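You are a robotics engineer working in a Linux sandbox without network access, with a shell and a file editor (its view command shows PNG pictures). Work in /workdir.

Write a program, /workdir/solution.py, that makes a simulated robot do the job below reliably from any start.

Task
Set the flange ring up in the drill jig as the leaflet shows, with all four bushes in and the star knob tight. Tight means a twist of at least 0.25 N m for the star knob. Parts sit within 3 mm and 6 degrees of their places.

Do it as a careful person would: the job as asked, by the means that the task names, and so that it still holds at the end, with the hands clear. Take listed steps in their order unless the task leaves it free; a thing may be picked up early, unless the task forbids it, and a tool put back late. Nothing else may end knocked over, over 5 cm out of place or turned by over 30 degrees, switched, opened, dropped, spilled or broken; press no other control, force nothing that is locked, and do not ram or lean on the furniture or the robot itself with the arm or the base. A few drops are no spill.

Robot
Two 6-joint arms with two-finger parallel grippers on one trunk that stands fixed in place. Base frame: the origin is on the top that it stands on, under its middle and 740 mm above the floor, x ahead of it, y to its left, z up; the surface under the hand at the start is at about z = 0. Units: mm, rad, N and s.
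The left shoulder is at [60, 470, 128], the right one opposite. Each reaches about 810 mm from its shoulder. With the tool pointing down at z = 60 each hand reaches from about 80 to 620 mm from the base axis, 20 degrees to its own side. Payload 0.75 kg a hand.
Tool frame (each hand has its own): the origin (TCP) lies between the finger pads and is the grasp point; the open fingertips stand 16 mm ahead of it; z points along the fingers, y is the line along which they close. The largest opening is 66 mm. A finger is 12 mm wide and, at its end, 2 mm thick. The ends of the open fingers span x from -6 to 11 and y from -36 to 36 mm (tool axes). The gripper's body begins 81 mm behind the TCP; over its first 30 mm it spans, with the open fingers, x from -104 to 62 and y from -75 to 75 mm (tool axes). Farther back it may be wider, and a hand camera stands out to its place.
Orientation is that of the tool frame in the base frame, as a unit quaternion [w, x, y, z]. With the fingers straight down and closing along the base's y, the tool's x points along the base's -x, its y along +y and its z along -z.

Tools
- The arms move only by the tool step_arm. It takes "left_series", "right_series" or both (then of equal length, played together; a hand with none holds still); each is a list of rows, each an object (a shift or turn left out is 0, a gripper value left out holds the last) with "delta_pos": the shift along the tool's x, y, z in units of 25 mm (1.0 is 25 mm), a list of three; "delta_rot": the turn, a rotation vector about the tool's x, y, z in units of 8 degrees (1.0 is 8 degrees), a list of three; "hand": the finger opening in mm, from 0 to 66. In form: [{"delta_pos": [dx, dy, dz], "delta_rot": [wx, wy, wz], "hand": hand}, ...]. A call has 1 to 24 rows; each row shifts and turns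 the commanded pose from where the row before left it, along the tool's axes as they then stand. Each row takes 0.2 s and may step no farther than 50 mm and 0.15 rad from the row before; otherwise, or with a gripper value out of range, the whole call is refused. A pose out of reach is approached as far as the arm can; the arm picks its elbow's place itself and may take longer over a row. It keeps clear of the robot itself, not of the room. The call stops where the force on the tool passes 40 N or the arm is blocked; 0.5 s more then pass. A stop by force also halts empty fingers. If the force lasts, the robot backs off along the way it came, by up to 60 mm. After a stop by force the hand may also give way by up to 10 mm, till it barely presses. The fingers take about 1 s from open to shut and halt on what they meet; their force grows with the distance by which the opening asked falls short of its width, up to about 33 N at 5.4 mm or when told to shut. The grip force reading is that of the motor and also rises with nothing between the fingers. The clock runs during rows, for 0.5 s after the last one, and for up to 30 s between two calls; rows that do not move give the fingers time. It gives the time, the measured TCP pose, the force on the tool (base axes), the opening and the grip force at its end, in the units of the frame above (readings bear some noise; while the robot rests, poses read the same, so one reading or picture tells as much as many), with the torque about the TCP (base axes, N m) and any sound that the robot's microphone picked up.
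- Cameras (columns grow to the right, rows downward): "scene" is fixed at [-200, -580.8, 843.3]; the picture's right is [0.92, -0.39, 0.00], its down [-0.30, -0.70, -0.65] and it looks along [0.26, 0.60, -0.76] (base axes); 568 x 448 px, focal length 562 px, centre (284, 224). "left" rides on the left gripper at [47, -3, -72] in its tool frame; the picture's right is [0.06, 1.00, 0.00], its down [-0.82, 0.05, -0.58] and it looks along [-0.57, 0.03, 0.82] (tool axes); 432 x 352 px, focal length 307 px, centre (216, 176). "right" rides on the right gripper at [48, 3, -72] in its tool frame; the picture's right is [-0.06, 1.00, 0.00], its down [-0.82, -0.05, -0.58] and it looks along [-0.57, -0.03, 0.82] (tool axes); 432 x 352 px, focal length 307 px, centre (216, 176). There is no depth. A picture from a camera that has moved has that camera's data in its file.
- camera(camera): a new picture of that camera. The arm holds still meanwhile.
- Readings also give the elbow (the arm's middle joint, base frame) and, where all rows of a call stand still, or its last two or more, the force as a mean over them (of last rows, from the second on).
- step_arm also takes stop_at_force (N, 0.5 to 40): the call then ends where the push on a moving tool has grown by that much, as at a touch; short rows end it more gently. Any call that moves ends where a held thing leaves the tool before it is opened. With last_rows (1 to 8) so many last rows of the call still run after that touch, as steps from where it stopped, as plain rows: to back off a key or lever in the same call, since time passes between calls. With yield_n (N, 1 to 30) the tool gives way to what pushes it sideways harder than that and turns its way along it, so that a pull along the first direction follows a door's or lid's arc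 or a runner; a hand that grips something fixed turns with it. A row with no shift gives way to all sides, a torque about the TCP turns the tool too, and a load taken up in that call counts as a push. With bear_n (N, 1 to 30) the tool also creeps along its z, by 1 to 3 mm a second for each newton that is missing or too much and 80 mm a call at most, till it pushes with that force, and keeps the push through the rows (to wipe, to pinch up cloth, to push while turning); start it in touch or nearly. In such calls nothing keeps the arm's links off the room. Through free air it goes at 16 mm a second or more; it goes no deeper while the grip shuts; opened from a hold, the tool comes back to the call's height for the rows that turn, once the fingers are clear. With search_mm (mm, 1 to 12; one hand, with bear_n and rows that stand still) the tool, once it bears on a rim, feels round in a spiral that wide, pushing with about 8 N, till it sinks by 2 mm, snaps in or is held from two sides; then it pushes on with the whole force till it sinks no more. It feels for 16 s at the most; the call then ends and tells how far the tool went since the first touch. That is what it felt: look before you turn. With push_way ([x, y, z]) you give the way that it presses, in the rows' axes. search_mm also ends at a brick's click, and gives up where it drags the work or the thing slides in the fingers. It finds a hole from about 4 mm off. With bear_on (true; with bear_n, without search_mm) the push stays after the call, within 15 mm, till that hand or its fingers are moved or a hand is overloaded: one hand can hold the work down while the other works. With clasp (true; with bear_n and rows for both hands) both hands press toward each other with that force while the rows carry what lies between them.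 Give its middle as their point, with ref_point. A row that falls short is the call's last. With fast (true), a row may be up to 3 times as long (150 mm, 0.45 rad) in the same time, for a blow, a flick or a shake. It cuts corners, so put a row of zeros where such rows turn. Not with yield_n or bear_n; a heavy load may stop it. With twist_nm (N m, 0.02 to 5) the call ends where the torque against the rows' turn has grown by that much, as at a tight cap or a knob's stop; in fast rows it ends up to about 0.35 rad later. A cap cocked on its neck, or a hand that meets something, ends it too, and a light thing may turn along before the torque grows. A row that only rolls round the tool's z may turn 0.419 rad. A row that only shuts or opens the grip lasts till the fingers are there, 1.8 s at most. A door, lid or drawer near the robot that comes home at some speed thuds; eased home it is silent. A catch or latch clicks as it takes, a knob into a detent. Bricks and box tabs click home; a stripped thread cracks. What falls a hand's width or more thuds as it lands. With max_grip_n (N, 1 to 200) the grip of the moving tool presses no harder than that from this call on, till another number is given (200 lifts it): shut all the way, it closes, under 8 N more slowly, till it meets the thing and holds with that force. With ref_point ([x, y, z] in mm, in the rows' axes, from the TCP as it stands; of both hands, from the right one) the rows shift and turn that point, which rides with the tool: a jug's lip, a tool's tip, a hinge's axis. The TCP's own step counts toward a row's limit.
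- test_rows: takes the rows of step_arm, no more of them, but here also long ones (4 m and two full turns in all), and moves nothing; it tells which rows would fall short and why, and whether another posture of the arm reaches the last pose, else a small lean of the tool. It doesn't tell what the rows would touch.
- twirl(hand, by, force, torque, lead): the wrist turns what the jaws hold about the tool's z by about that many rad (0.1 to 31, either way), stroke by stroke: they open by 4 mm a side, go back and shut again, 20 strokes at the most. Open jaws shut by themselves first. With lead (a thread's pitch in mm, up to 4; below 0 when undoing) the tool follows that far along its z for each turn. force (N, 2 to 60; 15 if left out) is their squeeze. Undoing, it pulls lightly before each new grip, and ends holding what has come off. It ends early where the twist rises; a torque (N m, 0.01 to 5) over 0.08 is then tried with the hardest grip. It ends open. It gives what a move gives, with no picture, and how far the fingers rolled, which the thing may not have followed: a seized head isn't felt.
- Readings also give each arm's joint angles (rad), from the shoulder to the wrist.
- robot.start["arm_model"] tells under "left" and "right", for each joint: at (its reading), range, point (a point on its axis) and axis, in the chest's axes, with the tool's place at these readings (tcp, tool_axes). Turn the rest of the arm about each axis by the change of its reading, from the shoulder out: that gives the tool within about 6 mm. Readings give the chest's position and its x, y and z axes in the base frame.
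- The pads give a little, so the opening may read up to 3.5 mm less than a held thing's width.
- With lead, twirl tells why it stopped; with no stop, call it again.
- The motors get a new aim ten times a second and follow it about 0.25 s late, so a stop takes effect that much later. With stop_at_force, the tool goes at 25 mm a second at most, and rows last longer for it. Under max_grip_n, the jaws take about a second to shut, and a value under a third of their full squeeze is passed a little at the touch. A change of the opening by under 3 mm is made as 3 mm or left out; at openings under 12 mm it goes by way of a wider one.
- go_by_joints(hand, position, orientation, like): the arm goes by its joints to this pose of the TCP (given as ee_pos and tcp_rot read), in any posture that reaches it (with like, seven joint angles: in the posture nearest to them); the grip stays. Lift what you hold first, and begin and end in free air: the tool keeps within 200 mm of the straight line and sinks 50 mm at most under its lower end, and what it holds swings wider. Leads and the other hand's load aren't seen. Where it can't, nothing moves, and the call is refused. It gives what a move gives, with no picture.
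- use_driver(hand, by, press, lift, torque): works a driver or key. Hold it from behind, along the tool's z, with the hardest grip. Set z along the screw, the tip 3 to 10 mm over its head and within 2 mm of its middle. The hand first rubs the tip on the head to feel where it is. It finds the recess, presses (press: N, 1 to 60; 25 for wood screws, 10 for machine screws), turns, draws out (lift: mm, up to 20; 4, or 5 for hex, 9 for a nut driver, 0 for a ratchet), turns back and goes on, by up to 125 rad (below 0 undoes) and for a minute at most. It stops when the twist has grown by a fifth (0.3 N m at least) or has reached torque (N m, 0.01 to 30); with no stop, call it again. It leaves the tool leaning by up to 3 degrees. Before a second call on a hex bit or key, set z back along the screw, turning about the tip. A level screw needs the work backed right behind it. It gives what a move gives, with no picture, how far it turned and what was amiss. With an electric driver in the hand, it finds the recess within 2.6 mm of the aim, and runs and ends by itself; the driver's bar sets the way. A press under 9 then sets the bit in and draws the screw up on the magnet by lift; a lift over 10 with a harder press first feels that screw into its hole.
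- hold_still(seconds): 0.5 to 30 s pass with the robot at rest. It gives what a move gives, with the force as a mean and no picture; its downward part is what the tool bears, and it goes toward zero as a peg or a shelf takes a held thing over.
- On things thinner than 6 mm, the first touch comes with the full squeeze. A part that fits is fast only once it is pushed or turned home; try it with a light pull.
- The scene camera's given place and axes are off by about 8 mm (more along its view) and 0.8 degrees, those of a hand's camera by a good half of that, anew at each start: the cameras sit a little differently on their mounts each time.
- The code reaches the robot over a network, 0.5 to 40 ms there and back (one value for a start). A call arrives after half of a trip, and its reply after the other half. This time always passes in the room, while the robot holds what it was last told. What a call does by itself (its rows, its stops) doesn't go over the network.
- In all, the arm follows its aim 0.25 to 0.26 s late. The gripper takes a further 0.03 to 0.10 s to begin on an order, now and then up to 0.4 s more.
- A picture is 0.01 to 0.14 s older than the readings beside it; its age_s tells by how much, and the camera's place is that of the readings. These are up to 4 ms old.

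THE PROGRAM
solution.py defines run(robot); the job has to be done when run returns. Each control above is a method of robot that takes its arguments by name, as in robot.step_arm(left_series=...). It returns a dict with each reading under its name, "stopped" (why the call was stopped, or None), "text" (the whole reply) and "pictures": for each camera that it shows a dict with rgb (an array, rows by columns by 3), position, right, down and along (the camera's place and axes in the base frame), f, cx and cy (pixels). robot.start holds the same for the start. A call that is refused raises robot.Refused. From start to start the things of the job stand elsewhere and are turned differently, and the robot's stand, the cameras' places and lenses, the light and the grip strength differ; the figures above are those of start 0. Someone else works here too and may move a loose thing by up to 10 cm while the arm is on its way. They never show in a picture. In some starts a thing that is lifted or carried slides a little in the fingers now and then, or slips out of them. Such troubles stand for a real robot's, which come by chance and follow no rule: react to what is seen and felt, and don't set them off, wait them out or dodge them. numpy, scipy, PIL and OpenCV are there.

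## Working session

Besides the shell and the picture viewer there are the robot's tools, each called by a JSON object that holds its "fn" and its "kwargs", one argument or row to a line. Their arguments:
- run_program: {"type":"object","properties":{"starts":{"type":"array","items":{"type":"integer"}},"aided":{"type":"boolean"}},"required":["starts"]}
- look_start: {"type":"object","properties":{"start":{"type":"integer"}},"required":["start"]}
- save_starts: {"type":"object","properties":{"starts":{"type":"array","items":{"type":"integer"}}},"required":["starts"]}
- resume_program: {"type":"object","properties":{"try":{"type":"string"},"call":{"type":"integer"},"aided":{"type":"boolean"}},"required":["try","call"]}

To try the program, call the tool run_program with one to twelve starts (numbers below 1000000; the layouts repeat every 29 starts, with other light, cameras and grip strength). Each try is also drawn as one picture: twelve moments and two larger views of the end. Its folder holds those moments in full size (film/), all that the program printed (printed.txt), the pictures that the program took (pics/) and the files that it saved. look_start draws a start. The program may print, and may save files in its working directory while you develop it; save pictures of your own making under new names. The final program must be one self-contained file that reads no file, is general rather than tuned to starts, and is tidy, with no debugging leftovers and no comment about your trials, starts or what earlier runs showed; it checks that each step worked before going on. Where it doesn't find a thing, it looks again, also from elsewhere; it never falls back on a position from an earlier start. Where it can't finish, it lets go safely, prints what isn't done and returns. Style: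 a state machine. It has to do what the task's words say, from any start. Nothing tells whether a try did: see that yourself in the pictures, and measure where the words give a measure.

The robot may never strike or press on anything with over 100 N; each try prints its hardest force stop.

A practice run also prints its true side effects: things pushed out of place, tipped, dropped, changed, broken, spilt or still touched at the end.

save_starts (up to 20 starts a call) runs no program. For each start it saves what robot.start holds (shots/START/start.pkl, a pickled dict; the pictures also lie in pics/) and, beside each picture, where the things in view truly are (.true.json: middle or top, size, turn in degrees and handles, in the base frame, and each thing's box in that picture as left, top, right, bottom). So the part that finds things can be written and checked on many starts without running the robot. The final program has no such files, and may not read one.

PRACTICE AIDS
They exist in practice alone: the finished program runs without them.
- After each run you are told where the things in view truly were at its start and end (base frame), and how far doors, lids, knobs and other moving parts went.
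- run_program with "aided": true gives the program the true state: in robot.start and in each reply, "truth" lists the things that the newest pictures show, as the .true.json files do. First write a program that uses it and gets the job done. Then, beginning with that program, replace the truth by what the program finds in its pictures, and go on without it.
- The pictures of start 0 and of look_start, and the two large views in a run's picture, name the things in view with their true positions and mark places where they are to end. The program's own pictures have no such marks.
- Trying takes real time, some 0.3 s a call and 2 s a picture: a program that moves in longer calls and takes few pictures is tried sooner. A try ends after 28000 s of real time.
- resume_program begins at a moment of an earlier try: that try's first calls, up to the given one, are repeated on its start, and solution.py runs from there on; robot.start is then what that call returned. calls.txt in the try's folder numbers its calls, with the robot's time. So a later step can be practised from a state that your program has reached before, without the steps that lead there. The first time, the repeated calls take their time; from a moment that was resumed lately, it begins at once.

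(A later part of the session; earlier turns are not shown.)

```bash
cd /workdir; sed -n 372,380p src/1_geometry.py; sed -n 1,52p src/2_vision.py; cat src/3_belief.py
```

```text
            samples = edge_samples(start, end, 0.8)[1:-1]
            shape.edges = np.r_[shape.edges, samples]
            inward = (-1.5, 0, 0) if start is outer_tip else (0, 1.5 * side, 0)
            shape.add_patch("finger", samples[::3, :3] + inward)
    return shape


# ---------------------------------------------------------------- pictures

WORK_X, WORK_Y = (-130, 450), (-520, 520)      # the part of the bench that the hands can serve
FREE_STRIP = (-70, 345)                        # beyond these x the leaflet's stand may rise from the bench


def beyond_strip(points):
    """How far points reach into the room where the leaflet may lean."""
    return np.maximum(FREE_STRIP[0] - points[..., 0], points[..., 0] - FREE_STRIP[1]) - 0.45 * points[..., 2]


def soft_step(value, middle, width):
    return np.clip((value - middle) / width + 0.5, 0, 1)


def bench_grid(step, z):
    return np.moveaxis(np.mgrid[WORK_X[0]:WORK_X[1]:step, WORK_Y[0]:WORK_Y[1]:step, z:z + 1][..., 0], 0, -1)


class View:
    """One picture, with what is needed to read edges and colours from it."""

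    def __init__(self, picture, rig, gap):
        self.rgb = np.asarray(picture["rgb"], np.float32)
        self.focal = picture["f"]
        self.centre = np.array([picture["cx"], picture["cy"]]) - 0.5
        self.rig, self.gap = rig, gap
        self.camera = rig.camera(rig.errors)
        self.usable = np.zeros(self.rgb.shape[:2], np.uint8)
        self.usable[3:-3, 3:-3] = 1

    def project(self, points):
        """Pixels of points given in the camera's frame."""
        return points[..., :2] / np.maximum(points[..., 2:], 5) * self.focal + self.centre

    def index(self, pixels):
        rows, columns = self.usable.shape
        return (np.clip(np.rint(pixels[..., 1]), 0, rows - 1).astype(int),
                np.clip(np.rint(pixels[..., 0]), 0, columns - 1).astype(int))

    def shows(self, points):
        return self.usable[self.index(self.project(points))] > 0

    def mask_fingers(self, grip_in_camera):
        for side in (-1, 1):
            corners = finger_corners(self.gap, side)
            corners = np.r_[corners, corners[[-1, 0]] + (0, 80 * side, 0)]
            pixels = self.project(transform(grip_in_camera, corners))
            pixels[0] += 2 * (pixels[0] - pixels[1])
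            pixels[-1, 1] = pixels[0, 1]
            outline = [np.rint(pixels).astype(np.int32)]
            cv2.fillPoly(self.usable, outline, 0)
# ---------------------------------------------------------------- arm geometry

UPPER_ARM, UPPER_ARM_LEAN = np.hypot(300, 59.55), np.arctan2(59.55, 300)
FOREARM, HAND_LENGTH = 300.0, 199.7
LONGEST_REACH = UPPER_ARM + FOREARM - 8
FINGERTIPS = make_pose((2.8, 0, 17))           # the grip frame, in the tool frame
POINTING_DOWN = make_pose(rotation=np.diag([-1.0, 1, -1]))


def tool_pose(shoulder, joints):
    waist = rot_z(joints[0])
    elbow = shoulder + waist @ rot_y(joints[1] + UPPER_ARM_LEAN)[:, 2] * UPPER_ARM
    forearm = waist @ rot_y(joints[1] + joints[2] - np.pi / 2)
    hand = forearm @ rot_x(joints[3]) @ rot_y(joints[4]) @ rot_x(joints[5])
    return make_pose(elbow + forearm[:, 0] * FOREARM + hand[:, 0] * HAND_LENGTH, hand @ rot_y(np.pi / 2))


def joint_angles(shoulder, tool):
    """Joints for a tool pose; one that is too far off is drawn in at the same height."""
    wrist = tool[:3, 3] - tool[:3, 2] * HAND_LENGTH - shoulder
    out = min(np.hypot(*wrist[:2]), np.sqrt(max(LONGEST_REACH ** 2 - wrist[2] ** 2, 1)))
    span = np.clip(np.hypot(out, wrist[2]), 50, LONGEST_REACH)
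    waist = np.arctan2(wrist[1], wrist[0])
    lift = np.arctan2(out, wrist[2]) - np.arccos((UPPER_ARM ** 2 + span ** 2 - FOREARM ** 2) / (2 * UPPER_ARM * span))
    bend = np.arccos((span ** 2 - UPPER_ARM ** 2 - FOREARM ** 2) / (2 * UPPER_ARM * FOREARM))
    hand = (rot_z(waist) @ rot_y(lift + bend - np.pi / 2)).T @ tool[:3, :3] @ rot_y(-np.pi / 2)
    return np.array([waist, lift - UPPER_ARM_LEAN, bend + UPPER_ARM_LEAN, np.arctan2(hand[1, 0], -hand[2, 0]),
                     np.arccos(np.clip(hand[0, 0], -1, 1)), np.arctan2(hand[0, 1], hand[0, 2])])


def read_tool(reply, side):
    w, x, y, z = reply[side + "_tcp_rot"]
    return make_pose(reply[side + "_ee_pos"], Rotation.from_quat([x, y, z, w]).as_matrix())


# ---------------------------------------------------------------- what is known

CAMERA_DOUBT = np.diag(spread(0.8, 0.8, 0.5, 0.5) ** 2)      # between pictures from different sides


class HandRig:
    """An arm with its camera, and the errors that lie between its readings and the truth."""

    MOUNT, JOINTS, FOOT, SAG, LOCAL = slice(0, 6), slice(6, 12), slice(12, 18), slice(18, 20), slice(20, 26)
    prior = np.r_[spread(4, 5, 0.35, 0.35), np.array([1.3, 0.8, 0.8, 3.5, 1.5, 2.5]) * DEG,
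                  spread(3, 3, 0.5, 0.1), 0.4 * DEG, 0.6 * DEG, spread(0.5, 0.5, 0.12, 0.12)]

    def __init__(self, side, start):
        self.name = side
        self.errors = np.zeros(len(self.prior))
        self.bench_tint = None
        self.shoulder = np.add(start["arm_model"][side]["point"][1], np.round(start["chest position"]))
        tool = read_tool(start, side)
        self.joints = joint_angles(self.shoulder, tool)
        self.stated_mount = inverse(tool) @ stated_camera_pose(start["pictures"][side])

    def correct(self, change):
        self.errors = self.errors + change

    def grip(self, errors, joints=None):
        """True pose of the fingertips for the joints' readings."""
        joints = self.joints if joints is None else joints
        forearm_out = np.sin(joints[1] + joints[2])
        true = joints + errors[self.JOINTS]
        true[1:3] += errors[self.SAG] * (2 * np.sin(joints[1] + UPPER_ARM_LEAN) + forearm_out - 1.5, forearm_out)
        foot = make_pose(self.shoulder) @ from_twist(errors[self.FOOT])
        return foot @ tool_pose(np.zeros(3), true) @ FINGERTIPS @ from_twist(errors[self.LOCAL])

    def mount(self, errors):
        """True pose of the camera in the grip frame."""
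        return inverse(FINGERTIPS) @ self.stated_mount @ from_twist(errors[self.MOUNT])

    def camera(self, errors):
        return self.grip(errors) @ self.mount(errors)

    def joints_for(self, grip):
        """The readings at which the fingertips truly have this pose."""
        tool = grip @ inverse(FINGERTIPS)
        for _ in range(4):
            joints = joint_angles(self.shoulder, tool)
            tool = grip @ inverse(self.grip(self.errors, joints)) @ tool_pose(self.shoulder, joints)
        return joint_angles(self.shoulder, tool)


class Body:
    """A thing in the room. Its pose is given in its parent: a body, a hand, or None for the bench."""

    prior = np.zeros(6)

    def __init__(self, name, shape):
        self.name, self.shape = name, shape
        self.parent = self.local = None

    def correct(self, change):
        if self.local is not None:
            self.local = self.local @ from_twist(change)

    @property
    def known(self):
        return self.local is not None and (not isinstance(self.parent, Body) or self.parent.known)

    @property
    def pose(self):
        if isinstance(self.parent, HandRig):
            return self.parent.grip(self.parent.errors) @ self.local
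        return self.local if self.parent is None else self.parent.pose @ self.local


def distance_to(bodies, points, widest=np.inf):
    gaps = [body.shape.distance(transform(inverse(body.pose), points), widest) for body in bodies]
    return np.min(gaps, axis=0, initial=np.inf)


def best_first(matches):
    return sorted(matches, key=lambda match: -match.merit)


def pose_slopes(function, errors):
    """A pose that depends on the errors, and its twist for a change of each of them."""
    pose = function(errors)
    changes = inverse(pose) @ np.array([function(errors + step) for step in np.eye(len(errors)) * 1e-6]) / 1e-6
    return pose, changes[:, [0, 1, 2, 2, 0, 1], [3, 3, 3, 1, 2, 0]].T


class Belief:
    """Kalman filter over the rigs' errors and the bodies' poses."""

    def __init__(self, rigs, bodies):
        self.bodies = bodies
        members = [*rigs, *bodies]
        ends = np.cumsum([len(member.prior) for member in members])
        self.span = {member: slice(end - len(member.prior), end) for member, end in zip(members, ends)}
        self.covariance = np.diag(np.concatenate([member.prior for member in members]) ** 2)

    def fade(self, span, keep, deviations):
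        self.covariance[span] *= keep
        self.covariance[:, span] *= keep
        self.covariance[span, span] += np.diag(deviations ** 2)

    def place(self, body, parent, local, deviations):
        body.parent, body.local = parent, local
        self.fade(self.span[body], 0, deviations)

    def loosen(self, body, deviations):
        self.fade(self.span[body], 1, deviations)

    def move_arm(self, rig, joints):
        """Take new readings; the error that is peculiar to a posture fades with the way gone."""
        way = np.abs(joints - rig.joints) @ (400, 400, 400, 200, 200, 30)
        keep = np.exp(-way / 200)
        rig.joints = joints
        rig.errors[rig.LOCAL] *= keep
        end = self.span[rig].stop
        self.fade(slice(end - 6, end), keep, rig.prior[rig.LOCAL] * np.sqrt(1 - keep ** 2))

    def in_camera(self, rig, body):
        """The body's pose in the camera's frame, and its twist for a change of the state."""
        slopes = np.zeros((6, len(self.covariance)))
        pose, link = np.eye(4), body
        while isinstance(link, Body):
            if link in self.span:
                slopes[:, self.span[link]] = adjoint(inverse(pose))
            pose, link = link.local @ pose, link.parent
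        if link is not None and link is not rig:
            pose = link.grip(link.errors) @ pose
        camera, camera_slopes = pose_slopes(rig.mount if link is rig else rig.camera, rig.errors)
        pose = inverse(camera) @ pose
        slopes[:, self.span[rig]] = -adjoint(inverse(pose)) @ camera_slopes
        return pose, slopes

    def others(self, body):
        return [other for other in self.bodies if other.known and other is not body]

    def blockers(self, camera, body, pose):
        """The shapes that may hide a body at this pose, with their poses in the camera's frame."""
        return [(other.shape, inverse(camera) @ other.pose) for other in self.others(body)
                if np.linalg.norm((other.pose - pose)[:2, 3]) < 200]

    def match(self, view, body, slack=None):
        """Fit a body to a picture; `slack` is added to what is believed about its place."""
        pose, slopes = self.in_camera(view.rig, body)
        covariance = slopes @ self.covariance @ slopes.T
        if slack is not None:
            covariance = covariance + np.diag(slack ** 2)
        return Match(view, body.shape, pose, covariance, self.blockers(view.camera, body, body.pose))

    def absorb(self, body, match):
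        """Correct everything by one fit."""
        rig, total = match.view.rig, np.zeros(len(self.covariance))
        for _ in range(3):
            pose, slopes = self.in_camera(rig, body)
            linked = self.covariance @ slopes.T
            gain = linked @ np.linalg.inv(np.eye(6) + match.information @ slopes @ linked)
            miss = to_twist(inverse(pose) @ match.pose) + slopes @ total
            change = gain @ (match.information @ miss + match.pull) - total
            total += change
            for member, span in self.span.items():
                member.correct(change[span])
        self.covariance -= gain @ match.information @ linked.T
        self.covariance = (self.covariance + self.covariance.T) / 2
        match.view.camera = rig.camera(rig.errors)

    def track(self, view, body, *slacks):
        """Correct by a body that shows where it is believed to be, or has shifted; a second slack takes more proof."""
        match, needed = self.match(view, body), None
        for slack, proof in zip(slacks, (0.04, 0.12)):
            shifted = self.match(view, body, slack)
            if shifted.convincing and shifted.quality > match.quality * match.convincing + proof:
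                match, needed = shifted, slack
        if needed is not None:
            self.loosen(body, needed)
        if match.convincing:
            self.absorb(body, match)
        return match.convincing

    def detect(self, view, body):
        """Seek a body anywhere on the bench in this picture; tell whether it was found."""
        shape, before = body.shape, (body.parent, body.local, self.covariance.copy())
        deviations = spread(4, 0.05, 0.05, 8 if shape.period else 0)
        turns = {2 * np.pi: (0, np.pi), 2 * np.pi / 5: (0, 24 * DEG, 48 * DEG)}.get(shape.period, (0,))
        middle = make_pose(shape.patches[0][1].mean(0) * (1, 1, 0))
        fits = []
        for pose, turn in itertools.product(candidates(view, shape), turns):
            self.place(body, None, pose @ middle @ level_pose(yaw=turn) @ inverse(middle), deviations)
            guess, slopes = self.in_camera(view.rig, body)
            doubt = np.sqrt(np.diag(slopes @ self.covariance @ slopes.T))
            doubt[[0, 1, 5]] = deviations[[0, 1, 5]] + np.r_[doubt[2], doubt[2], 0] * 0.5
            match = Match(view, shape, guess, np.diag(doubt ** 2), self.blockers(view.camera, body, pose))
            colours = view.colour_scores(shape, match.pose[None], unseen=0.3)
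            if match.support > 0.7 and match.share > 0.55 and colours.min() > 0.35:
                fits.append((match.support + match.colours.mean(), body.local, match))
        if not fits:
            body.parent, body.local, self.covariance = before
            return False
        _, pose, match = max(fits, key=lambda fit: fit[0])
        self.place(body, None, pose, spread(60, 0.05, 0.05, 30 if shape.period else 0))
        self.absorb(body, match)
        return True

    def room_for(self, body, pose):
        """How far a body's core would stay from the bench and the robot, and that of its bulk from other bodies."""
        core = transform(pose, body.shape.core)
        return min(distance_to(self.others(body), core[:12]).min(), core[:, 2].min() + 2, room_clearance(core) + 2)

    def sightings(self, view, body):
        """Fits, however tilted and on whatever they rest, to the patches of a picture that may be a body."""
        shape, eye, to_camera = body.shape, view.camera[:3, 3], inverse(view.camera)
        covariance = np.diag(spread(2 + shape.radius / 4, 2 + shape.radius / 4, 9, 12 * bool(shape.period)) ** 2)
        for ray in view.blobs(shape.material, shape.radius):
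            points = eye + ray * (np.arange(eye[2], 0, -2)[:, None] - eye[2]) / ray[2]
            free = np.minimum(distance_to(self.others(body), points), points[:, 2])
            posts = distance_to(self.others(body), points[:np.argmax(free <= 2) + 2], PEG_RADIUS)
            if room_clearance(points) < 1 or shape.radius < PEG_RADIUS and posts.min() < 2:
                continue
            middle = points[np.argmax(free < shape.height / 2)]
            blockers = self.blockers(view.camera, body, make_pose(middle))
            guesses = [to_camera @ make_pose(middle, attitude) @ level_pose(z=-shape.height / 3)
                       for tilt in shape.tilts for attitude in shape.attitudes(tilt)]
            rough = best_first(Match(view, shape, guess, covariance, [], reaches=(2,)) for guess in guesses)
            yield best_first(Match(view, shape, match.pose, covariance / 4, blockers) for match in rough[:5])[0]

    def resting_poses(self, body, middle):
        """For each way in which a body may rest with its middle about there, its poses."""
        shape = body.shape
        columns = [np.linspace(point, point * (1, 1, 0), 200) for point in middle + ring_points(6, 3, 6)]
        floors = {round(max(column[distance_to(self.others(body), column) < 0.5, 2], default=0) / 2) * 2 for column in columns}
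        for floor, tilt in itertools.product(floors, shape.tilts):
            yield [make_pose((*middle[:2] - attitude[:2, 2] * shape.height / 2, floor + shape.depth(tilt)), attitude)
                   for attitude in shape.attitudes(tilt)]
        holes = [other.pose @ hole for other in self.others(body) for hole in other.shape.holes]
        yield from ([hole] for hole in holes if np.linalg.norm(hole[:2, 3] - middle[:2]) < 12)

    def fit_to_views(self, views, body, guesses, deviations):
        """How well a pose near one of the guesses suits all pictures, and that pose. Deviations in bench axes."""
        def fit(view, pose, covariance, **options):
            return Match(view, body.shape, inverse(view.camera) @ pose, covariance + CAMERA_DOUBT,
                         self.blockers(view.camera, body, pose), **options)

        def prior(pose):
            turned = adjoint(make_pose(rotation=pose[:3, :3].T)) * deviations
            return turned @ turned.T

        fits = []
        for pose in sorted(guesses, key=lambda pose: -fit(views[0], pose, prior(pose), reaches=(2,)).merit)[:3]:
            covariance = prior(pose)
            for view in views:
                match = fit(view, pose, covariance)
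                pose = view.camera @ match.pose
                covariance = np.linalg.inv(np.linalg.inv(covariance + CAMERA_DOUBT) + match.information)
            matches = [fit(view, pose, 0, reaches=(4, 2)) for view in views]
            shares = np.array([match.share for match in matches])
            fits.append((shares @ [match.merit for match in matches] / max(shares.sum(), 1.5), pose))
        return max(fits, key=lambda fit: fit[0])

    def settle(self, views, body, sighting):
        """Work out from close pictures how a sighted body lies; tell whether it is there at all."""
        middle = transform(sighting, (0, 0, body.shape.height / 2))
        fits = [self.fit_to_views(views, body, poses, spread(4, 0.5, 0.7, 12)) for poses in self.resting_poses(body, middle)]
        merit, pose = self.fit_to_views(views, body, [sighting], spread(5, 5, 10, 10))
        fits = [fit for fit in [*fits, (0.85 * merit, pose)] if fit[0] > 0.28 and self.room_for(body, fit[1]) > -1]
        if fits:
            self.place(body, None, max(fits, key=lambda fit: fit[0])[1], spread(1.5, 1.5, 0.7, 3 * bool(body.shape.period)))
        return body.known
```

```bash
cd /workdir; cat src/4_arm.py
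```

```text
# ---------------------------------------------------------------- moving

OPEN = 66.0
UNFIT = 100.0                 # the awkwardness of a hand pose that won't do
FIRM_PUSH = 7.0
TRAVEL_HEIGHT = STUD_TOP + 40
WRIST_HEIGHT = HAND_LENGTH + FINGERTIPS[2, 3]
PEDESTALS = [(0, 0, 30, 1000), (0, 0, 45, 90), (60, 470, 62, 170), (60, -470, 62, 170),
             (60, 470, 117, 60), (60, -470, 117, 60)]      # x, y, radius, top


class Stopped(Exception):
    """A move ended before its last row."""


def hand_pose(x, y, z, yaw):
    return level_pose(x, y, z, yaw) @ POINTING_DOWN


@cache
def hand_points(gap):
    """Points on the fingers, rail, camera, bracket and wrist, in the grip frame."""
    def sheet(x_range, y_range, height, spacing):
        xs, ys = (np.linspace(low, high, int((high - low) / spacing) + 2) for low, high in (x_range, y_range))
        return [(x, side * y, -height) for x in xs for y in ys for side in (-1, 1)]

    points = []
    for height in (0, 5, 11, 18, 26, 34, 43, 54, 68):
        x_range = (-4.8 - 0.43 * height, 4.8 + 0.21 * height if height < 50 else 35)
        points += sheet(x_range, (gap / 2 + 0.06 * height, gap / 2 + min(2.7 + 0.5 * height, 30)), height, 9)
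    points += sheet((-32, 24), (0, 78), 86, 12) + sheet((34, 60), (0, 12), 84, 12)
    points += sheet((-112, -62), (8, 24), 108, 17) + sheet((-128, -110), (8, 24), 135, 25)
    for height in (120, 150, 185, 220, 250):
        points += sheet((-38, 35), (12, 35), height, 40)
    return np.array(points)


def room_clearance(points):
    """How far points stay from the robot's own trunk and pedestals."""
    return min(np.maximum(np.hypot(points[:, 0] - x, points[:, 1] - y) - radius, points[:, 2] - top).min()
               for x, y, radius, top in PEDESTALS)


def tool_slopes(joints):
    """How the tool's pose changes with each joint."""
    moved = np.array([tool_pose(np.zeros(3), joints + nudge) for nudge in np.eye(6) * 1e-5])
    return (moved - tool_pose(np.zeros(3), joints)) / 1e-5


def eased(count):
    """Shares of a way that is gone in so many rows, starting and ending gently."""
    return (1 - np.cos(np.arange(1, count + 1) * np.pi / count)) / 2


def straight(start, end, step):
    """Poses along a straight way, at most `step` apart."""
    twist = to_twist(inverse(start) @ end)
    count = np.ceil(np.pi / 2 * max(np.linalg.norm(twist[:3]) / step, np.linalg.norm(twist[3:]) / 0.13, 1))
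    return [start @ from_twist(share * twist) for share in eased(int(count))]


def as_row(twist):
    return {"delta_pos": (twist[:3] / 25).tolist(), "delta_rot": (twist[3:] / (8 * DEG)).tolist()}


class Arm:
    """Takes the fingertips to true poses, leading each soft joint by its sag and friction."""

    LEVERS = np.array([450, 450, 400, 200, 200, 60])      # rough travel of the fingertips per radian
    STIFFNESS = np.array([43, 265, 227, 10.4, 37, 10.4]) * 1000
    HAND_MOMENT = np.array([0, 0, 115, 0])                # the hand's weight times its lever from the wrist

    def __init__(self, robot, rig, belief):
        self.robot, self.rig, self.belief, self.side = robot, rig, belief, rig.name
        self.reply = robot.start
        self.limits = np.delete(robot.start["arm_model"][self.side]["range"], 2, axis=0) + (0.03, -0.03)
        self.aim = read_tool(robot.start, self.side)      # the commanded tool pose
        self.aim_is_sure = False
        self.load = np.zeros(4)                           # a carried weight's moment in the tool frame, and itself
        self.more_sag = np.zeros(6)
        self.shunned = []                                 # hand poses at which something went wrong

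    @property
    def grip(self):
        return self.rig.grip(self.rig.errors)

    @property
    def gap(self):
        return self.reply[self.side + "_finger_gap"]

    @property
    def push(self):
        """Force with which the hand presses down."""
        return self.reply[self.side + "_wrist_force"][2] + self.load[3]

    @property
    def twist(self):
        """Torque against a clockwise turn, in N m."""
        return self.reply[self.side + "_torque"][2]

    # ------------------------------------------------------------ planning

    def outward(self, x, y):
        """Heading of the line that leads from the shoulder to a place."""
        return np.arctan2(y - self.rig.shoulder[1], x - self.rig.shoulder[0])

    def roll_for(self, grip):
        return wrap(yaw_of(grip) - self.outward(*grip[:2, 3]))

    def awkwardness(self, grip, gap, obstacles):
        """A cost for putting the hand there, among shapes with their poses."""
        wrist = transform(grip, (0, 0, -WRIST_HEIGHT))
        tilt = tilt_of(grip @ POINTING_DOWN)
        if (tilt > 1 or abs(self.roll_for(grip)) > 2.75 or np.linalg.norm(wrist - self.rig.shoulder) > LONGEST_REACH
                or np.hypot(*np.linspace(self.rig.shoulder, wrist, 20)[:, :2].T).min() < 70):
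            return UNFIT
        joints = self.rig.joints_for(grip)
        bend = joints[2] - UPPER_ARM_LEAN
        if not 0.34 < bend < 2.8 or abs(joints[3]) > 1.6 or not 0.35 < joints[4] < 2.1 or abs(joints[5]) > 2.85:
            return UNFIT
        points = transform(grip, hand_points(gap))
        doubt = -0.04 * hand_points(gap)[:, 2]
        sight = transform(grip, np.linspace((15, 0, -30), (50, 0, -95), 8))
        gaps, blind = [room_clearance(points), (points[:, 2] - doubt).min()], 0
        for shape, pose in obstacles:
            if np.linalg.norm((pose - grip)[:2, 3]) < shape.radius + 90 + 200 * tilt:
                gaps.append((shape.distance(transform(inverse(pose), points)) - doubt).min())
                blind += max(18 - shape.distance(transform(inverse(pose), sight)).min(), 0)
        if min(gaps) < 0:
            return UNFIT
        tried = sum(abs(transform(pose, hand_points(gap)) - points).max() < 40 for pose in self.shunned)
        return (12 * np.exp(-np.array(gaps) / 4).sum() + 0.4 * blind + max(beyond_strip(points).max(), 0) + 6 * tried
                + abs(joints[5]) + abs(joints[3]) + 30 * max(0.75 - bend, 0) + 14 * tilt)

    def arc(self, start, end, step):
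        """Poses on a way round the front of the trunk."""
        ends = np.array([(np.hypot(*pose[:2, 3]), np.arctan2(pose[1, 3], pose[0, 3]), pose[2, 3], self.roll_for(pose))
                         for pose in (start, end)])
        room = min(15, *(room_clearance(transform(pose, hand_points(OPEN))) for pose in (start, end))) - 2
        out, around, up, roll = ends[1] - ends[0]
        length = np.linalg.norm([out, around * ends[:, 0].mean(), up])
        poses = []
        for share in eased(int(np.ceil(np.pi / 2 * max(length / step, abs(roll) / 0.14, 1)))):
            radius, bearing, z, roll = ends[0] + share * (ends[1] - ends[0])
            place = radius * np.array([np.cos(bearing), np.sin(bearing)])
            away = min(place, place - self.rig.shoulder[:2], key=np.linalg.norm)
            for x, y in place + np.outer(np.arange(0, 120, 3), away / np.linalg.norm(away)):
                pose = hand_pose(x, y, z, roll + self.outward(x, y))
                if room_clearance(transform(pose, hand_points(OPEN))) >= room:
                    break
            poses.append(pose)
        return poses

    def route(self, goal, height, step=45):
        """Poses up to the height, across with the hand pointing down, and down to the goal."""
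        start, end = (raised(pose, max(height - pose[2, 3], 0)) for pose in (self.grip, goal))
        first, last = (hand_pose(*pose[:3, 3], yaw_of(pose)) for pose in (start, end))
        return (straight(self.grip, start, 30) + straight(start, first, 30) + self.arc(first, last, step)
                + straight(last, end, 30) + straight(end, goal, 25))

    def softness(self, joints):
        """How far each joint sags, and how far friction keeps it behind its command."""
        strain = 0.75 * np.sin(joints[1] + UPPER_ARM_LEAN) + 0.5 * np.sin(joints[1] + joints[2])
        torques = tool_slopes(joints)[:, 2] @ (self.HAND_MOMENT + self.load)
        sag = np.array([0, 0.5 + 25.5 * strain, 4.3, 0, 0, 0]) / 1000 - torques / self.STIFFNESS
        return sag + self.more_sag, np.array([4, 8.3 + 13.1 * strain, 7.5, 3.5, 4.5, 4]) / 1000

    def aim_at(self, joints):
        return tool_pose(self.rig.shoulder, np.clip(joints, *self.limits.T))

    def aims_for(self, grips):
        """The commands that lead through these poses, and which way each joint is led at the end."""
        before, aims = self.rig.joints, []
        sag, friction = self.softness(before)
        ways = np.clip((joint_angles(self.rig.shoulder, self.aim) + sag - before) / friction, -1, 1)
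        for grip in grips:
            joints = self.rig.joints_for(grip)
            ways = np.clip(ways + (joints - before) * self.LEVERS / 0.2, -1, 1)
            sag, friction = self.softness(joints)
            aims.append(self.aim_at(joints - sag + ways * friction))
            before = joints
        return aims, ways

    def can_reach(self, goals, opening):
        """Ask the robot whether it would let the hand travel to the first pose and go on to the others."""
        grips = self.route(goals[0], TRAVEL_HEIGHT)
        aims, _ = self.aims_for(grips[::-(len(grips) // 20 + 1)][::-1] + goals[1:])
        rows = [as_row(to_twist(inverse(before) @ aim)) | {"hand": float(opening)}
                for before, aim in zip([self.aim, *aims], aims)]
        return "fall short" not in self.robot.test_rows(**{self.side + "_series": rows})["text"]

    # ------------------------------------------------------------ acting

    def take_reply(self, reply):
        self.reply = reply
        self.belief.move_arm(self.rig, joint_angles(self.rig.shoulder, read_tool(reply, self.side)))

    def pressing_aim(self, force=(0, 0, 0)):
        """The command under which the fingertips, where they are, press with this force."""
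        joints = self.rig.joints
        sag, friction = self.softness(joints)
        torques = tool_slopes(joints)[:, :3] @ FINGERTIPS[:, 3] @ force
        lead = torques / self.STIFFNESS + friction * np.clip(torques / 300, -1, 1)
        return self.aim_at(joints - sag + lead)

    def regain_aim(self):
        """Rows count from the commanded pose, and only an absolute move tells what that is."""
        x, y, z, w = Rotation.from_matrix(self.aim[:3, :3]).as_quat()
        self.take_reply(self.robot.go_by_joints(
            hand=self.side, position=self.aim[:3, 3].tolist(), orientation=[w, x, y, z],
            like=list(self.reply[self.side + "_joint angles"])))
        self.aim_is_sure = True

    def play(self, aims, opening=None, **options):
        """Command these tool poses one after the other."""
        rows, start = [], self.aim
        for aim in aims:
            twist = to_twist(inverse(start) @ aim)
            pieces = int(max(np.linalg.norm(twist[:3]) / 49, np.linalg.norm(twist[3:]) / 0.147)) + 1
            for left in range(pieces, 0, -1):
                twist = to_twist(inverse(start) @ aim) / left
                start = start @ from_twist(twist)
                rows.append((as_row(twist), start))
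        if opening is not None:
            rows[max(len(rows) - 6, 0)][0]["hand"] = float(opening)
        for first in range(0, len(rows), 24):
            series, poses = zip(*rows[first:first + 24])
            self.take_reply(self.robot.step_arm(**{self.side + "_series": list(series)}, **options))
            self.aim = poses[-1]
            if self.reply["stopped"] or "out of reach" in self.reply["text"]:
                self.aim, self.aim_is_sure = self.pressing_aim(), False
                raise Stopped(self.reply["stopped"] or "a pose was out of reach")

    def follow(self, grips, opening=None, free=True):
        """Go through these poses; in free air, learn from where the joints end."""
        before = self.rig.joints
        aims, ways = self.aims_for(grips)
        wanted = self.rig.joints_for(grips[-1])
        self.play(aims + aims[-1:], opening)
        if free:
            led = (abs(ways) > 0.9) & (abs(wanted - before) * self.LEVERS > 0.4)
            self.more_sag += 0.4 * led * np.clip(self.rig.joints - wanted, -0.015, 0.015)

    def slide_to(self, grip, step=15, **options):
        self.follow(straight(self.grip, grip, step), **options)

    def lower(self, goal, step):
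        """Go down to a pose, pressing on a little if need be; tell how far the hand stays above it."""
        for further in (0, 3, 6):
            self.slide_to(raised(goal, -further), step, free=False)
            short = self.grip[2, 3] - goal[2, 3]
            if short < 2 or self.push > FIRM_PUSH:
                break
        return short

    def coax(self, goal):
        """Lean to all sides in turn under a light push, to free a part that has caught; then go on down."""
        self.play([self.pressing_aim(force) for force in [*ring_points(2.5, -6), *ring_points(2, -8), (0, 0, -8)]])
        return self.lower(raised(self.grip, goal[2, 3] - self.grip[2, 3]), 4)

    def trim(self, goal, tolerance):
        """Take out a small sideways miss with the wrist, which moves more finely than the arm."""
        for _ in range(2):
            grip = self.grip
            miss = goal[:2, 3] - grip[:2, 3]
            if np.linalg.norm(miss) < tolerance:
                return
            wrist = make_pose(transform(grip, (0, 0, -WRIST_HEIGHT)))
            swing = np.cross(grip[:3, 2], np.r_[miss, -miss @ grip[:2, 2] / grip[2, 2]]) / WRIST_HEIGHT
            self.slide_to(wrist @ from_twist(np.r_[0, 0, 0, swing]) @ inverse(wrist) @ grip)

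    def travel(self, goal, height, opening=None, step=45):
        if not self.aim_is_sure:
            self.slide_to(raised(self.grip, max(height - self.grip[2, 3], 0)), free=False)
            with suppress(self.robot.Refused):
                self.regain_aim()
        self.follow(self.route(goal, height, step), opening)

    def roll(self, angle, **options):
        """Turn the last joint alone, clockwise."""
        self.play([self.aim @ level_pose(yaw=angle / 2), self.aim @ level_pose(yaw=angle)], **options)

    def unload(self):
        """Stop bearing a weight and stop pressing, so that the hand stays put when it opens."""
        self.load = np.zeros(4)
        self.play([self.pressing_aim()])

    def set_fingers(self, opening, **options):
        self.play([self.aim] * 3, opening, **options)

    def look(self):
        picture = self.robot.camera(camera=self.side)["pictures"][self.side]
        view = View(picture, self.rig, self.gap)
        view.mask_fingers(inverse(self.rig.mount(self.rig.errors)))
        return view
```

```bash
cd /workdir; sed -n 1,300p src/5_job.py
```

```text
# ---------------------------------------------------------------- the job

@dataclass
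class Grasp:
    """How a part is held."""
    width: float              # between the shut fingers
    pinch: float              # height in the part at which the fingers press
    depth: float              # how far the fingertips go past that
    weight: float = 0.0
    offset: float = 0.0       # of the fingertips from the part's axis
    let_go: float = 0.0       # height over the seat at which the fingers run out of room
    spins: tuple = (0,)       # turns of the hand about its own axis, in degrees
    aside: float = 0.0        # shift of the fingers along their width
    play: float = 4.0         # by how much the shut fingers may fall short of the width

    @property
    def opening(self):
        return self.width + 12

    @property
    def loosened(self):
        return self.width + (6 if self.offset else 8)

    def pose(self, turn, lean, spin=0.0):
        """The grip frame in the part's frame; a hand that leans reaches less deep."""
        return (level_pose(z=self.pinch, yaw=turn) @ make_pose((0, self.offset, 0), rot_y(lean))
                @ POINTING_DOWN @ level_pose(z=self.depth - 2.9 * abs(np.sin(2 * lean)), yaw=spin)
                @ level_pose(self.aside))


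@dataclass
class Step:
    """One part and where it goes."""
    part: Body
    grasp: Grasp
    carrier: Body             # None for the bench
    seat: np.ndarray          # in the carrier's frame
    entry: float = 0.0        # height over the seat at which the part meets its guide
    done: bool = False

    @property
    def goal(self):
        return self.carrier.pose @ self.seat if self.carrier else self.seat

    @property
    def let_go(self):
        return self.grasp.let_go if self.carrier else 0.0

    @property
    def keyed(self):
        return self.carrier is not None and self.part.shape.period > np.pi

    @property
    def seated(self):
        miss = inverse(self.goal) @ self.part.pose
        return (np.hypot(*miss[:2, 3]) < 3 and miss[2, 3] < 1.5 and tilt_of(miss) * self.part.shape.radius < 2.5
                and (not self.keyed or abs(yaw_of(miss)) < 5 * DEG))


LOOKOUTS = [(170, 170, 200, -95), (330, 250, 220, -175), (-30, 250, 220, 0), (250, 330, 230, -120),
            (60, 120, 220, 40), (300, 150, 220, 160), (170, 60, 220, -90), (260, 300, 230, 80)]
JIG_VIEWS = [(40, 70, 150, -125), (-30, 80, 140, -50)]
PARKING = (270, 400, 200, -20)
TURNS = np.arange(0, 360, 10) * DEG
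LEANS = np.arange(-170, 181, 10) * DEG
THREAD_PITCH, THREAD_LENGTH = 1.5, 8.0
KNOB_TORQUE = 0.48            # as read in N m, with the wrist's own friction
PEDESTAL_SWEEP = 128          # how far from a shoulder a part has to be to rise freely
MOST_TRIES, MOST_STROKES = 16, 30


def slack_for(body, across, up, tilt_deg, yaw_deg):
    return spread(across, up, tilt_deg, yaw_deg if body.shape.period else 0)


class Job:
    """The state machine: each state is a method that returns the next one."""

    def __init__(self, robot):
        self.robot = robot
        self.jig, plate = Body("jig base", jig_shape()), Body("bush plate", plate_shape())
        boss, ring = Body("centring boss", boss_shape()), Body("flange ring", flange_shape())
        collar, knob = Body("thrust collar", collar_shape()), Body("star knob", knob_shape())
        buttons = [Body(f"rest button {number}", button_shape()) for number in (1, 2, 3)]
        bushes = [Body(f"drill bush {number}", bush_shape()) for number in (1, 2, 3, 4)]
        self.stands = {Body("bush stand", stand_shape(4)): bushes, Body("button stand", stand_shape(3)): buttons}
        self.loose = [self.jig, plate, ring, knob, collar, *self.stands, boss]
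        self.steps = [
            *(Step(button, Grasp(16, 6, 3.5), self.jig, level_pose(x, y, JIG_TOP), 10)
              for button, (x, y) in zip(buttons, BUTTON_HOLES)),
            Step(boss, Grasp(24, 39, 8, weight=2), self.jig, level_pose(z=JIG_TOP), 78),
            Step(ring, Grasp(22, 11, 4, weight=6, offset=40, let_go=8, spins=(0, 180)), self.jig, level_pose(z=28), 14),
            Step(plate, Grasp(35, 20, 5, weight=3), self.jig, level_pose(z=44), 22),
            *(Step(bush, Grasp(18, 7, 4), plate, level_pose(x, y, PLATE_TOP), 11)
              for bush, (x, y) in zip(bushes, BUSH_HOLES)),
            Step(collar, Grasp(36, 6.5, 3.5), self.jig, level_pose(z=72), 22),
            Step(knob, Grasp(46.5, 19, 6), self.jig, level_pose(z=84 + THREAD_LENGTH), 2),
        ]
        rigs = [HandRig(side, robot.start) for side in ("left", "right")]
        self.belief = Belief(rigs, [*self.loose, *buttons, *bushes])
        for stand, pegs in self.stands.items():
            for peg, x in zip(pegs, stand_slots(len(pegs))):
                self.belief.place(peg, stand, level_pose(x, 0, STAND_TOP), spread(0.6, 0.1, 0.3, 0))
        self.arms = [Arm(robot, rig, self.belief) for rig in rigs]
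        self.arm = None
        self.step = self.steps[0]
        self.tries = Counter()
        self.hold = None              # the planned grip frame, in the part's frame
        self.turn = 0.0               # of the part about its axis, from the seat's own heading
        self.lost, self.last_seen = None, {}
        self.strokes, self.tight = 0, False

    def run(self):
        endings = {self.give_up: self.put_down, self.put_down: self.withdraw, self.withdraw: self.report}
        state = self.survey
        while state:
            try:
                state = state()
            except (Stopped, self.robot.Refused):
                state = endings.get(state) or self.retry(self.recover)

    # ------------------------------------------------------------ helpers

    @property
    def part(self):
        return self.step.part

    @property
    def holding(self):
        return self.part.parent is self.arm.rig and 3 < self.arm.gap < self.step.grasp.width + 3

    def retry(self, state):
        self.tries[self.part] += 1
        return state if self.tries[self.part] <= MOST_TRIES else self.give_up

    def lose(self, body):
        """Forget where a body is and go to seek it."""
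        if body.known:
            self.last_seen[body] = body.pose[:3, 3]
        self.lost = body
        body.parent = body.local = None
        return self.retry(self.search)

    def mirrored(self, x, y, z, yaw_deg):
        """A pose given for the left hand, for the hand in use."""
        sign = np.sign(self.arm.rig.shoulder[1])
        return hand_pose(x, sign * y, z, sign * yaw_deg * DEG)

    def use(self, arm):
        if self.arm not in (None, arm):
            self.arm.travel(self.mirrored(*PARKING), TRAVEL_HEIGHT + 10)
        self.arm = arm

    def look(self):
        """Take a picture and correct the arm's errors by what it shows of the jig."""
        view = self.arm.look()
        if self.jig.known:
            self.belief.track(view, self.jig, spread(3, 0, 0, 2))
            for step in self.steps:
                if step.done:
                    self.belief.track(view, step.part)
        return view

    def arm_near(self, point):
        return self.arms[int(point[1] < 0)]

    def views_of(self, point, height, count):
        """Pictures of a place from so many sides, taken by an arm that reaches it well."""
        x, y, z = point
        if abs(y) > 80:
            self.use(self.arm_near(point))
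        spots = [(level, yaw) for level in (height, height + 35) for yaw in TURNS]
        poses = [hand_pose(x, y, level, yaw) @ level_pose(0.45 * (level - z)) for level, yaw in spots]
        levels, yaws = np.transpose(spots)
        costs = [self.arm.awkwardness(pose, OPEN, self.obstacles()) for pose in poses] + (levels - height) / 8
        limit = min(costs.min() + 20, UNFIT / 2)
        while count and costs.min() < limit:
            best = costs.argmin()
            costs[best] = UNFIT
            if self.arm.can_reach([poses[best]], OPEN):
                costs[abs(wrap(yaws - yaws[best])) < 65 * DEG] = UNFIT
                count -= 1
                self.arm.travel(poses[best], TRAVEL_HEIGHT, OPEN)
                yield self.look()

    def search_views(self):
        """Pictures round the lost body's last place, from the lookouts, and of places where it may have shown in part."""
        body, hints = self.lost, {}
        if body in self.last_seen:
            yield from self.views_of(self.last_seen[body] * (1, 1, 0), 170, 4)
        for arm, lookout in itertools.product(sorted(self.arms, key=lambda arm: arm is not self.arm), LOOKOUTS):
            self.use(arm)
            arm.travel(self.mirrored(*lookout), TRAVEL_HEIGHT, OPEN)
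            view = self.look()
            yield view
            for pose in candidates(view, body.shape, 1) if body in self.loose else ():
                if self.belief.room_for(body, pose) > 0:
                    hints[tuple(pose[:2, 3] // 70)] = pose[:3, 3]
        for place in hints.values():
            yield from self.views_of(place, 200, 3)

    def confirm(self, body, pose):
        """Look at a supposed place of a body from close by and from several sides; tell whether it is there."""
        body.local = None
        views = list(self.views_of(pose[:3, 3], pose[2, 3] + 60 + body.shape.radius, 3))
        return bool(views) and self.belief.settle(views, body, pose)

    def look_at_held(self):
        """Follow the part as it shifts in the fingers. The smaller it is, the less its outline tells of a slight tilt."""
        part = self.part
        slack = slack_for(part, 2.5, 2.5, part.shape.radius / 9, 5)
        self.belief.loosen(part, slack / 12)
        self.belief.track(self.look(), part, slack, slack_for(part, 2.5, 2.5, 15, 5))

    def suppose_seated(self, turn):
        step = self.step
        deviations = slack_for(self.part, 0.5, 0.4, 0.4, 0.5 if step.keyed else 15) * (1 if step.carrier else 3)
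        self.belief.place(self.part, step.carrier, step.seat @ level_pose(yaw=turn), deviations)

    def obstacles(self, but=None):
        return [(body.shape, body.pose) for body in self.belief.others(but)]

    def grip_for(self, height):
        """The hand's pose with the held part at this height over its seat."""
        return raised(self.step.goal, height) @ level_pose(yaw=self.turn) @ inverse(self.part.local)

    def seat_costs(self, arm, holds):
        """Awkwardness of each hold at the seat. A finger inside the ring may brush the stud."""
        step, obstacles = self.step, self.obstacles(but=self.part)
        goal = raised(step.goal, step.let_go)
        return np.array([arm.awkwardness(goal @ level_pose(*hold[:2, 3] * step.let_go / 27) @ hold,
                                         step.grasp.loosened, obstacles) for hold in holds])

    def ways_to_hold(self):
        """Arms and holds that suit both the part's place and its seat, the handiest first."""
        step, grasp, pose, obstacles = self.step, self.step.grasp, self.part.pose, self.obstacles()
        turns = TURNS + np.arctan2(pose[2, 1], pose[2, 0])
        leans = [lean for lean in LEANS if all(abs(abs(lean) - tilt_of(end)) < 1 for end in (pose, step.goal))]
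        ways = []
        for arm, lean, spin in itertools.product(self.arms, leans, grasp.spins):
            holds = [grasp.pose(turn, lean, spin * DEG) for turn in turns]
            costs = np.array([arm.awkwardness(pose @ hold, grasp.opening, obstacles) for hold in holds])
            if costs.min() < UNFIT:
                at_seat = self.seat_costs(arm, holds)
                costs = costs + (at_seat if step.keyed else at_seat.min()) + (arm is not self.arm)
                ways += [way for way in zip(costs, [arm] * len(holds), holds) if way[0] < UNFIT]
        return [way[1:] for way in sorted(ways, key=lambda way: way[0])]

    def choose_turn(self):
        """Settle how the part is to be turned on its seat; tell whether there is a way."""
        step = self.step
        turns = np.zeros(1) if step.keyed else TURNS - yaw_of(self.hold)
        holds = [level_pose(yaw=turn) @ self.hold for turn in turns]
        costs = self.seat_costs(self.arm, holds)
        for index in np.argsort(costs)[:6]:
            if costs[index] < UNFIT and self.arm.can_reach([step.goal @ holds[index]], step.grasp.loosened):
                self.turn = turns[index]
                return True
        return False

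    def steps_to_free_spot(self, grasp, tilt):
        """Steps that lay the part, so tilted, where it can be taken well."""
        part, obstacles = self.part, self.obstacles(but=self.part)
        next_hold = next(step.grasp for step in self.steps if step.part is part).pose(0, max(tilt - 50 * DEG, 0))
        arm = self.arm if self.holding else self.arm_near(part.pose[:3, 3])
        places = np.mgrid[90:271:36, 100:321:44, 5:6].reshape(3, -1).T * (1, np.sign(arm.rig.shoulder[1]), 1)
        rooms = np.minimum(distance_to(self.belief.others(part), places), [room_clearance(place[None]) for place in places])
        spots = [[level_pose(x, y, part.shape.depth(tilt), yaw) @ make_pose(rotation=rot_y(-tilt))
                  for x, y, _ in places[rooms >= min(1.5 * part.shape.radius + 25, rooms.max())]] for yaw in TURNS[::3]]

        def cost(spot):
            return arm.awkwardness(spot @ next_hold, OPEN, obstacles)

        return [Step(part, grasp, None, spot) for spot in sorted((min(row, key=cost) for row in spots), key=cost)[:6]]

    def ways_on(self):
        """The open step; then detours that turn the part; at last ones that only get it out of a corner."""
        step, shape, tilt = self.step, self.part.shape, tilt_of(self.part.pose)
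        yield step
        yield from self.steps_to_free_spot(step.grasp, np.pi / 2 if tilt > 1 else 0)
        length = shape.height + shape.depth(0)
        size = min(np.hypot(length, 2 * shape.radius), OPEN - 12)
        for aside in (0, 4.5, -4.5):
            anyhow = Grasp(size, shape.height - length / 2, 6, step.grasp.weight,
                           spins=range(0, 180, 30), aside=aside, play=size - 5)
            yield from self.steps_to_free_spot(anyhow, tilt)[::2]

    def way_in(self):
        """The hand's poses on its way to the part: aside for a free view, just clear of the part, and round it."""
        grasp, grip = self.step.grasp, self.part.pose @ self.hold
        clear = self.part.shape.height - grasp.pinch + grasp.depth + 8
        return [raised(grip @ level_pose(aside, 0, -back), (8 + aside) * np.hypot(*grip[:2, 2]))
                for back, aside in ((clear + 40, 20), (clear, 0))] + [grip]

    def way_out(self):
        """The hand's poses that lift the part; one that would catch on a pedestal is first drawn away from it."""
        start, part = self.arm.grip, self.part
        offsets = transform(part.pose, part.shape.edges[:, :3]) - self.arm_near(part.pose[:3, 3]).rig.shoulder
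        nearest = min(offsets[:, :2], key=np.linalg.norm)
        shift = nearest * (PEDESTAL_SWEEP / np.linalg.norm(nearest) - 1)
```

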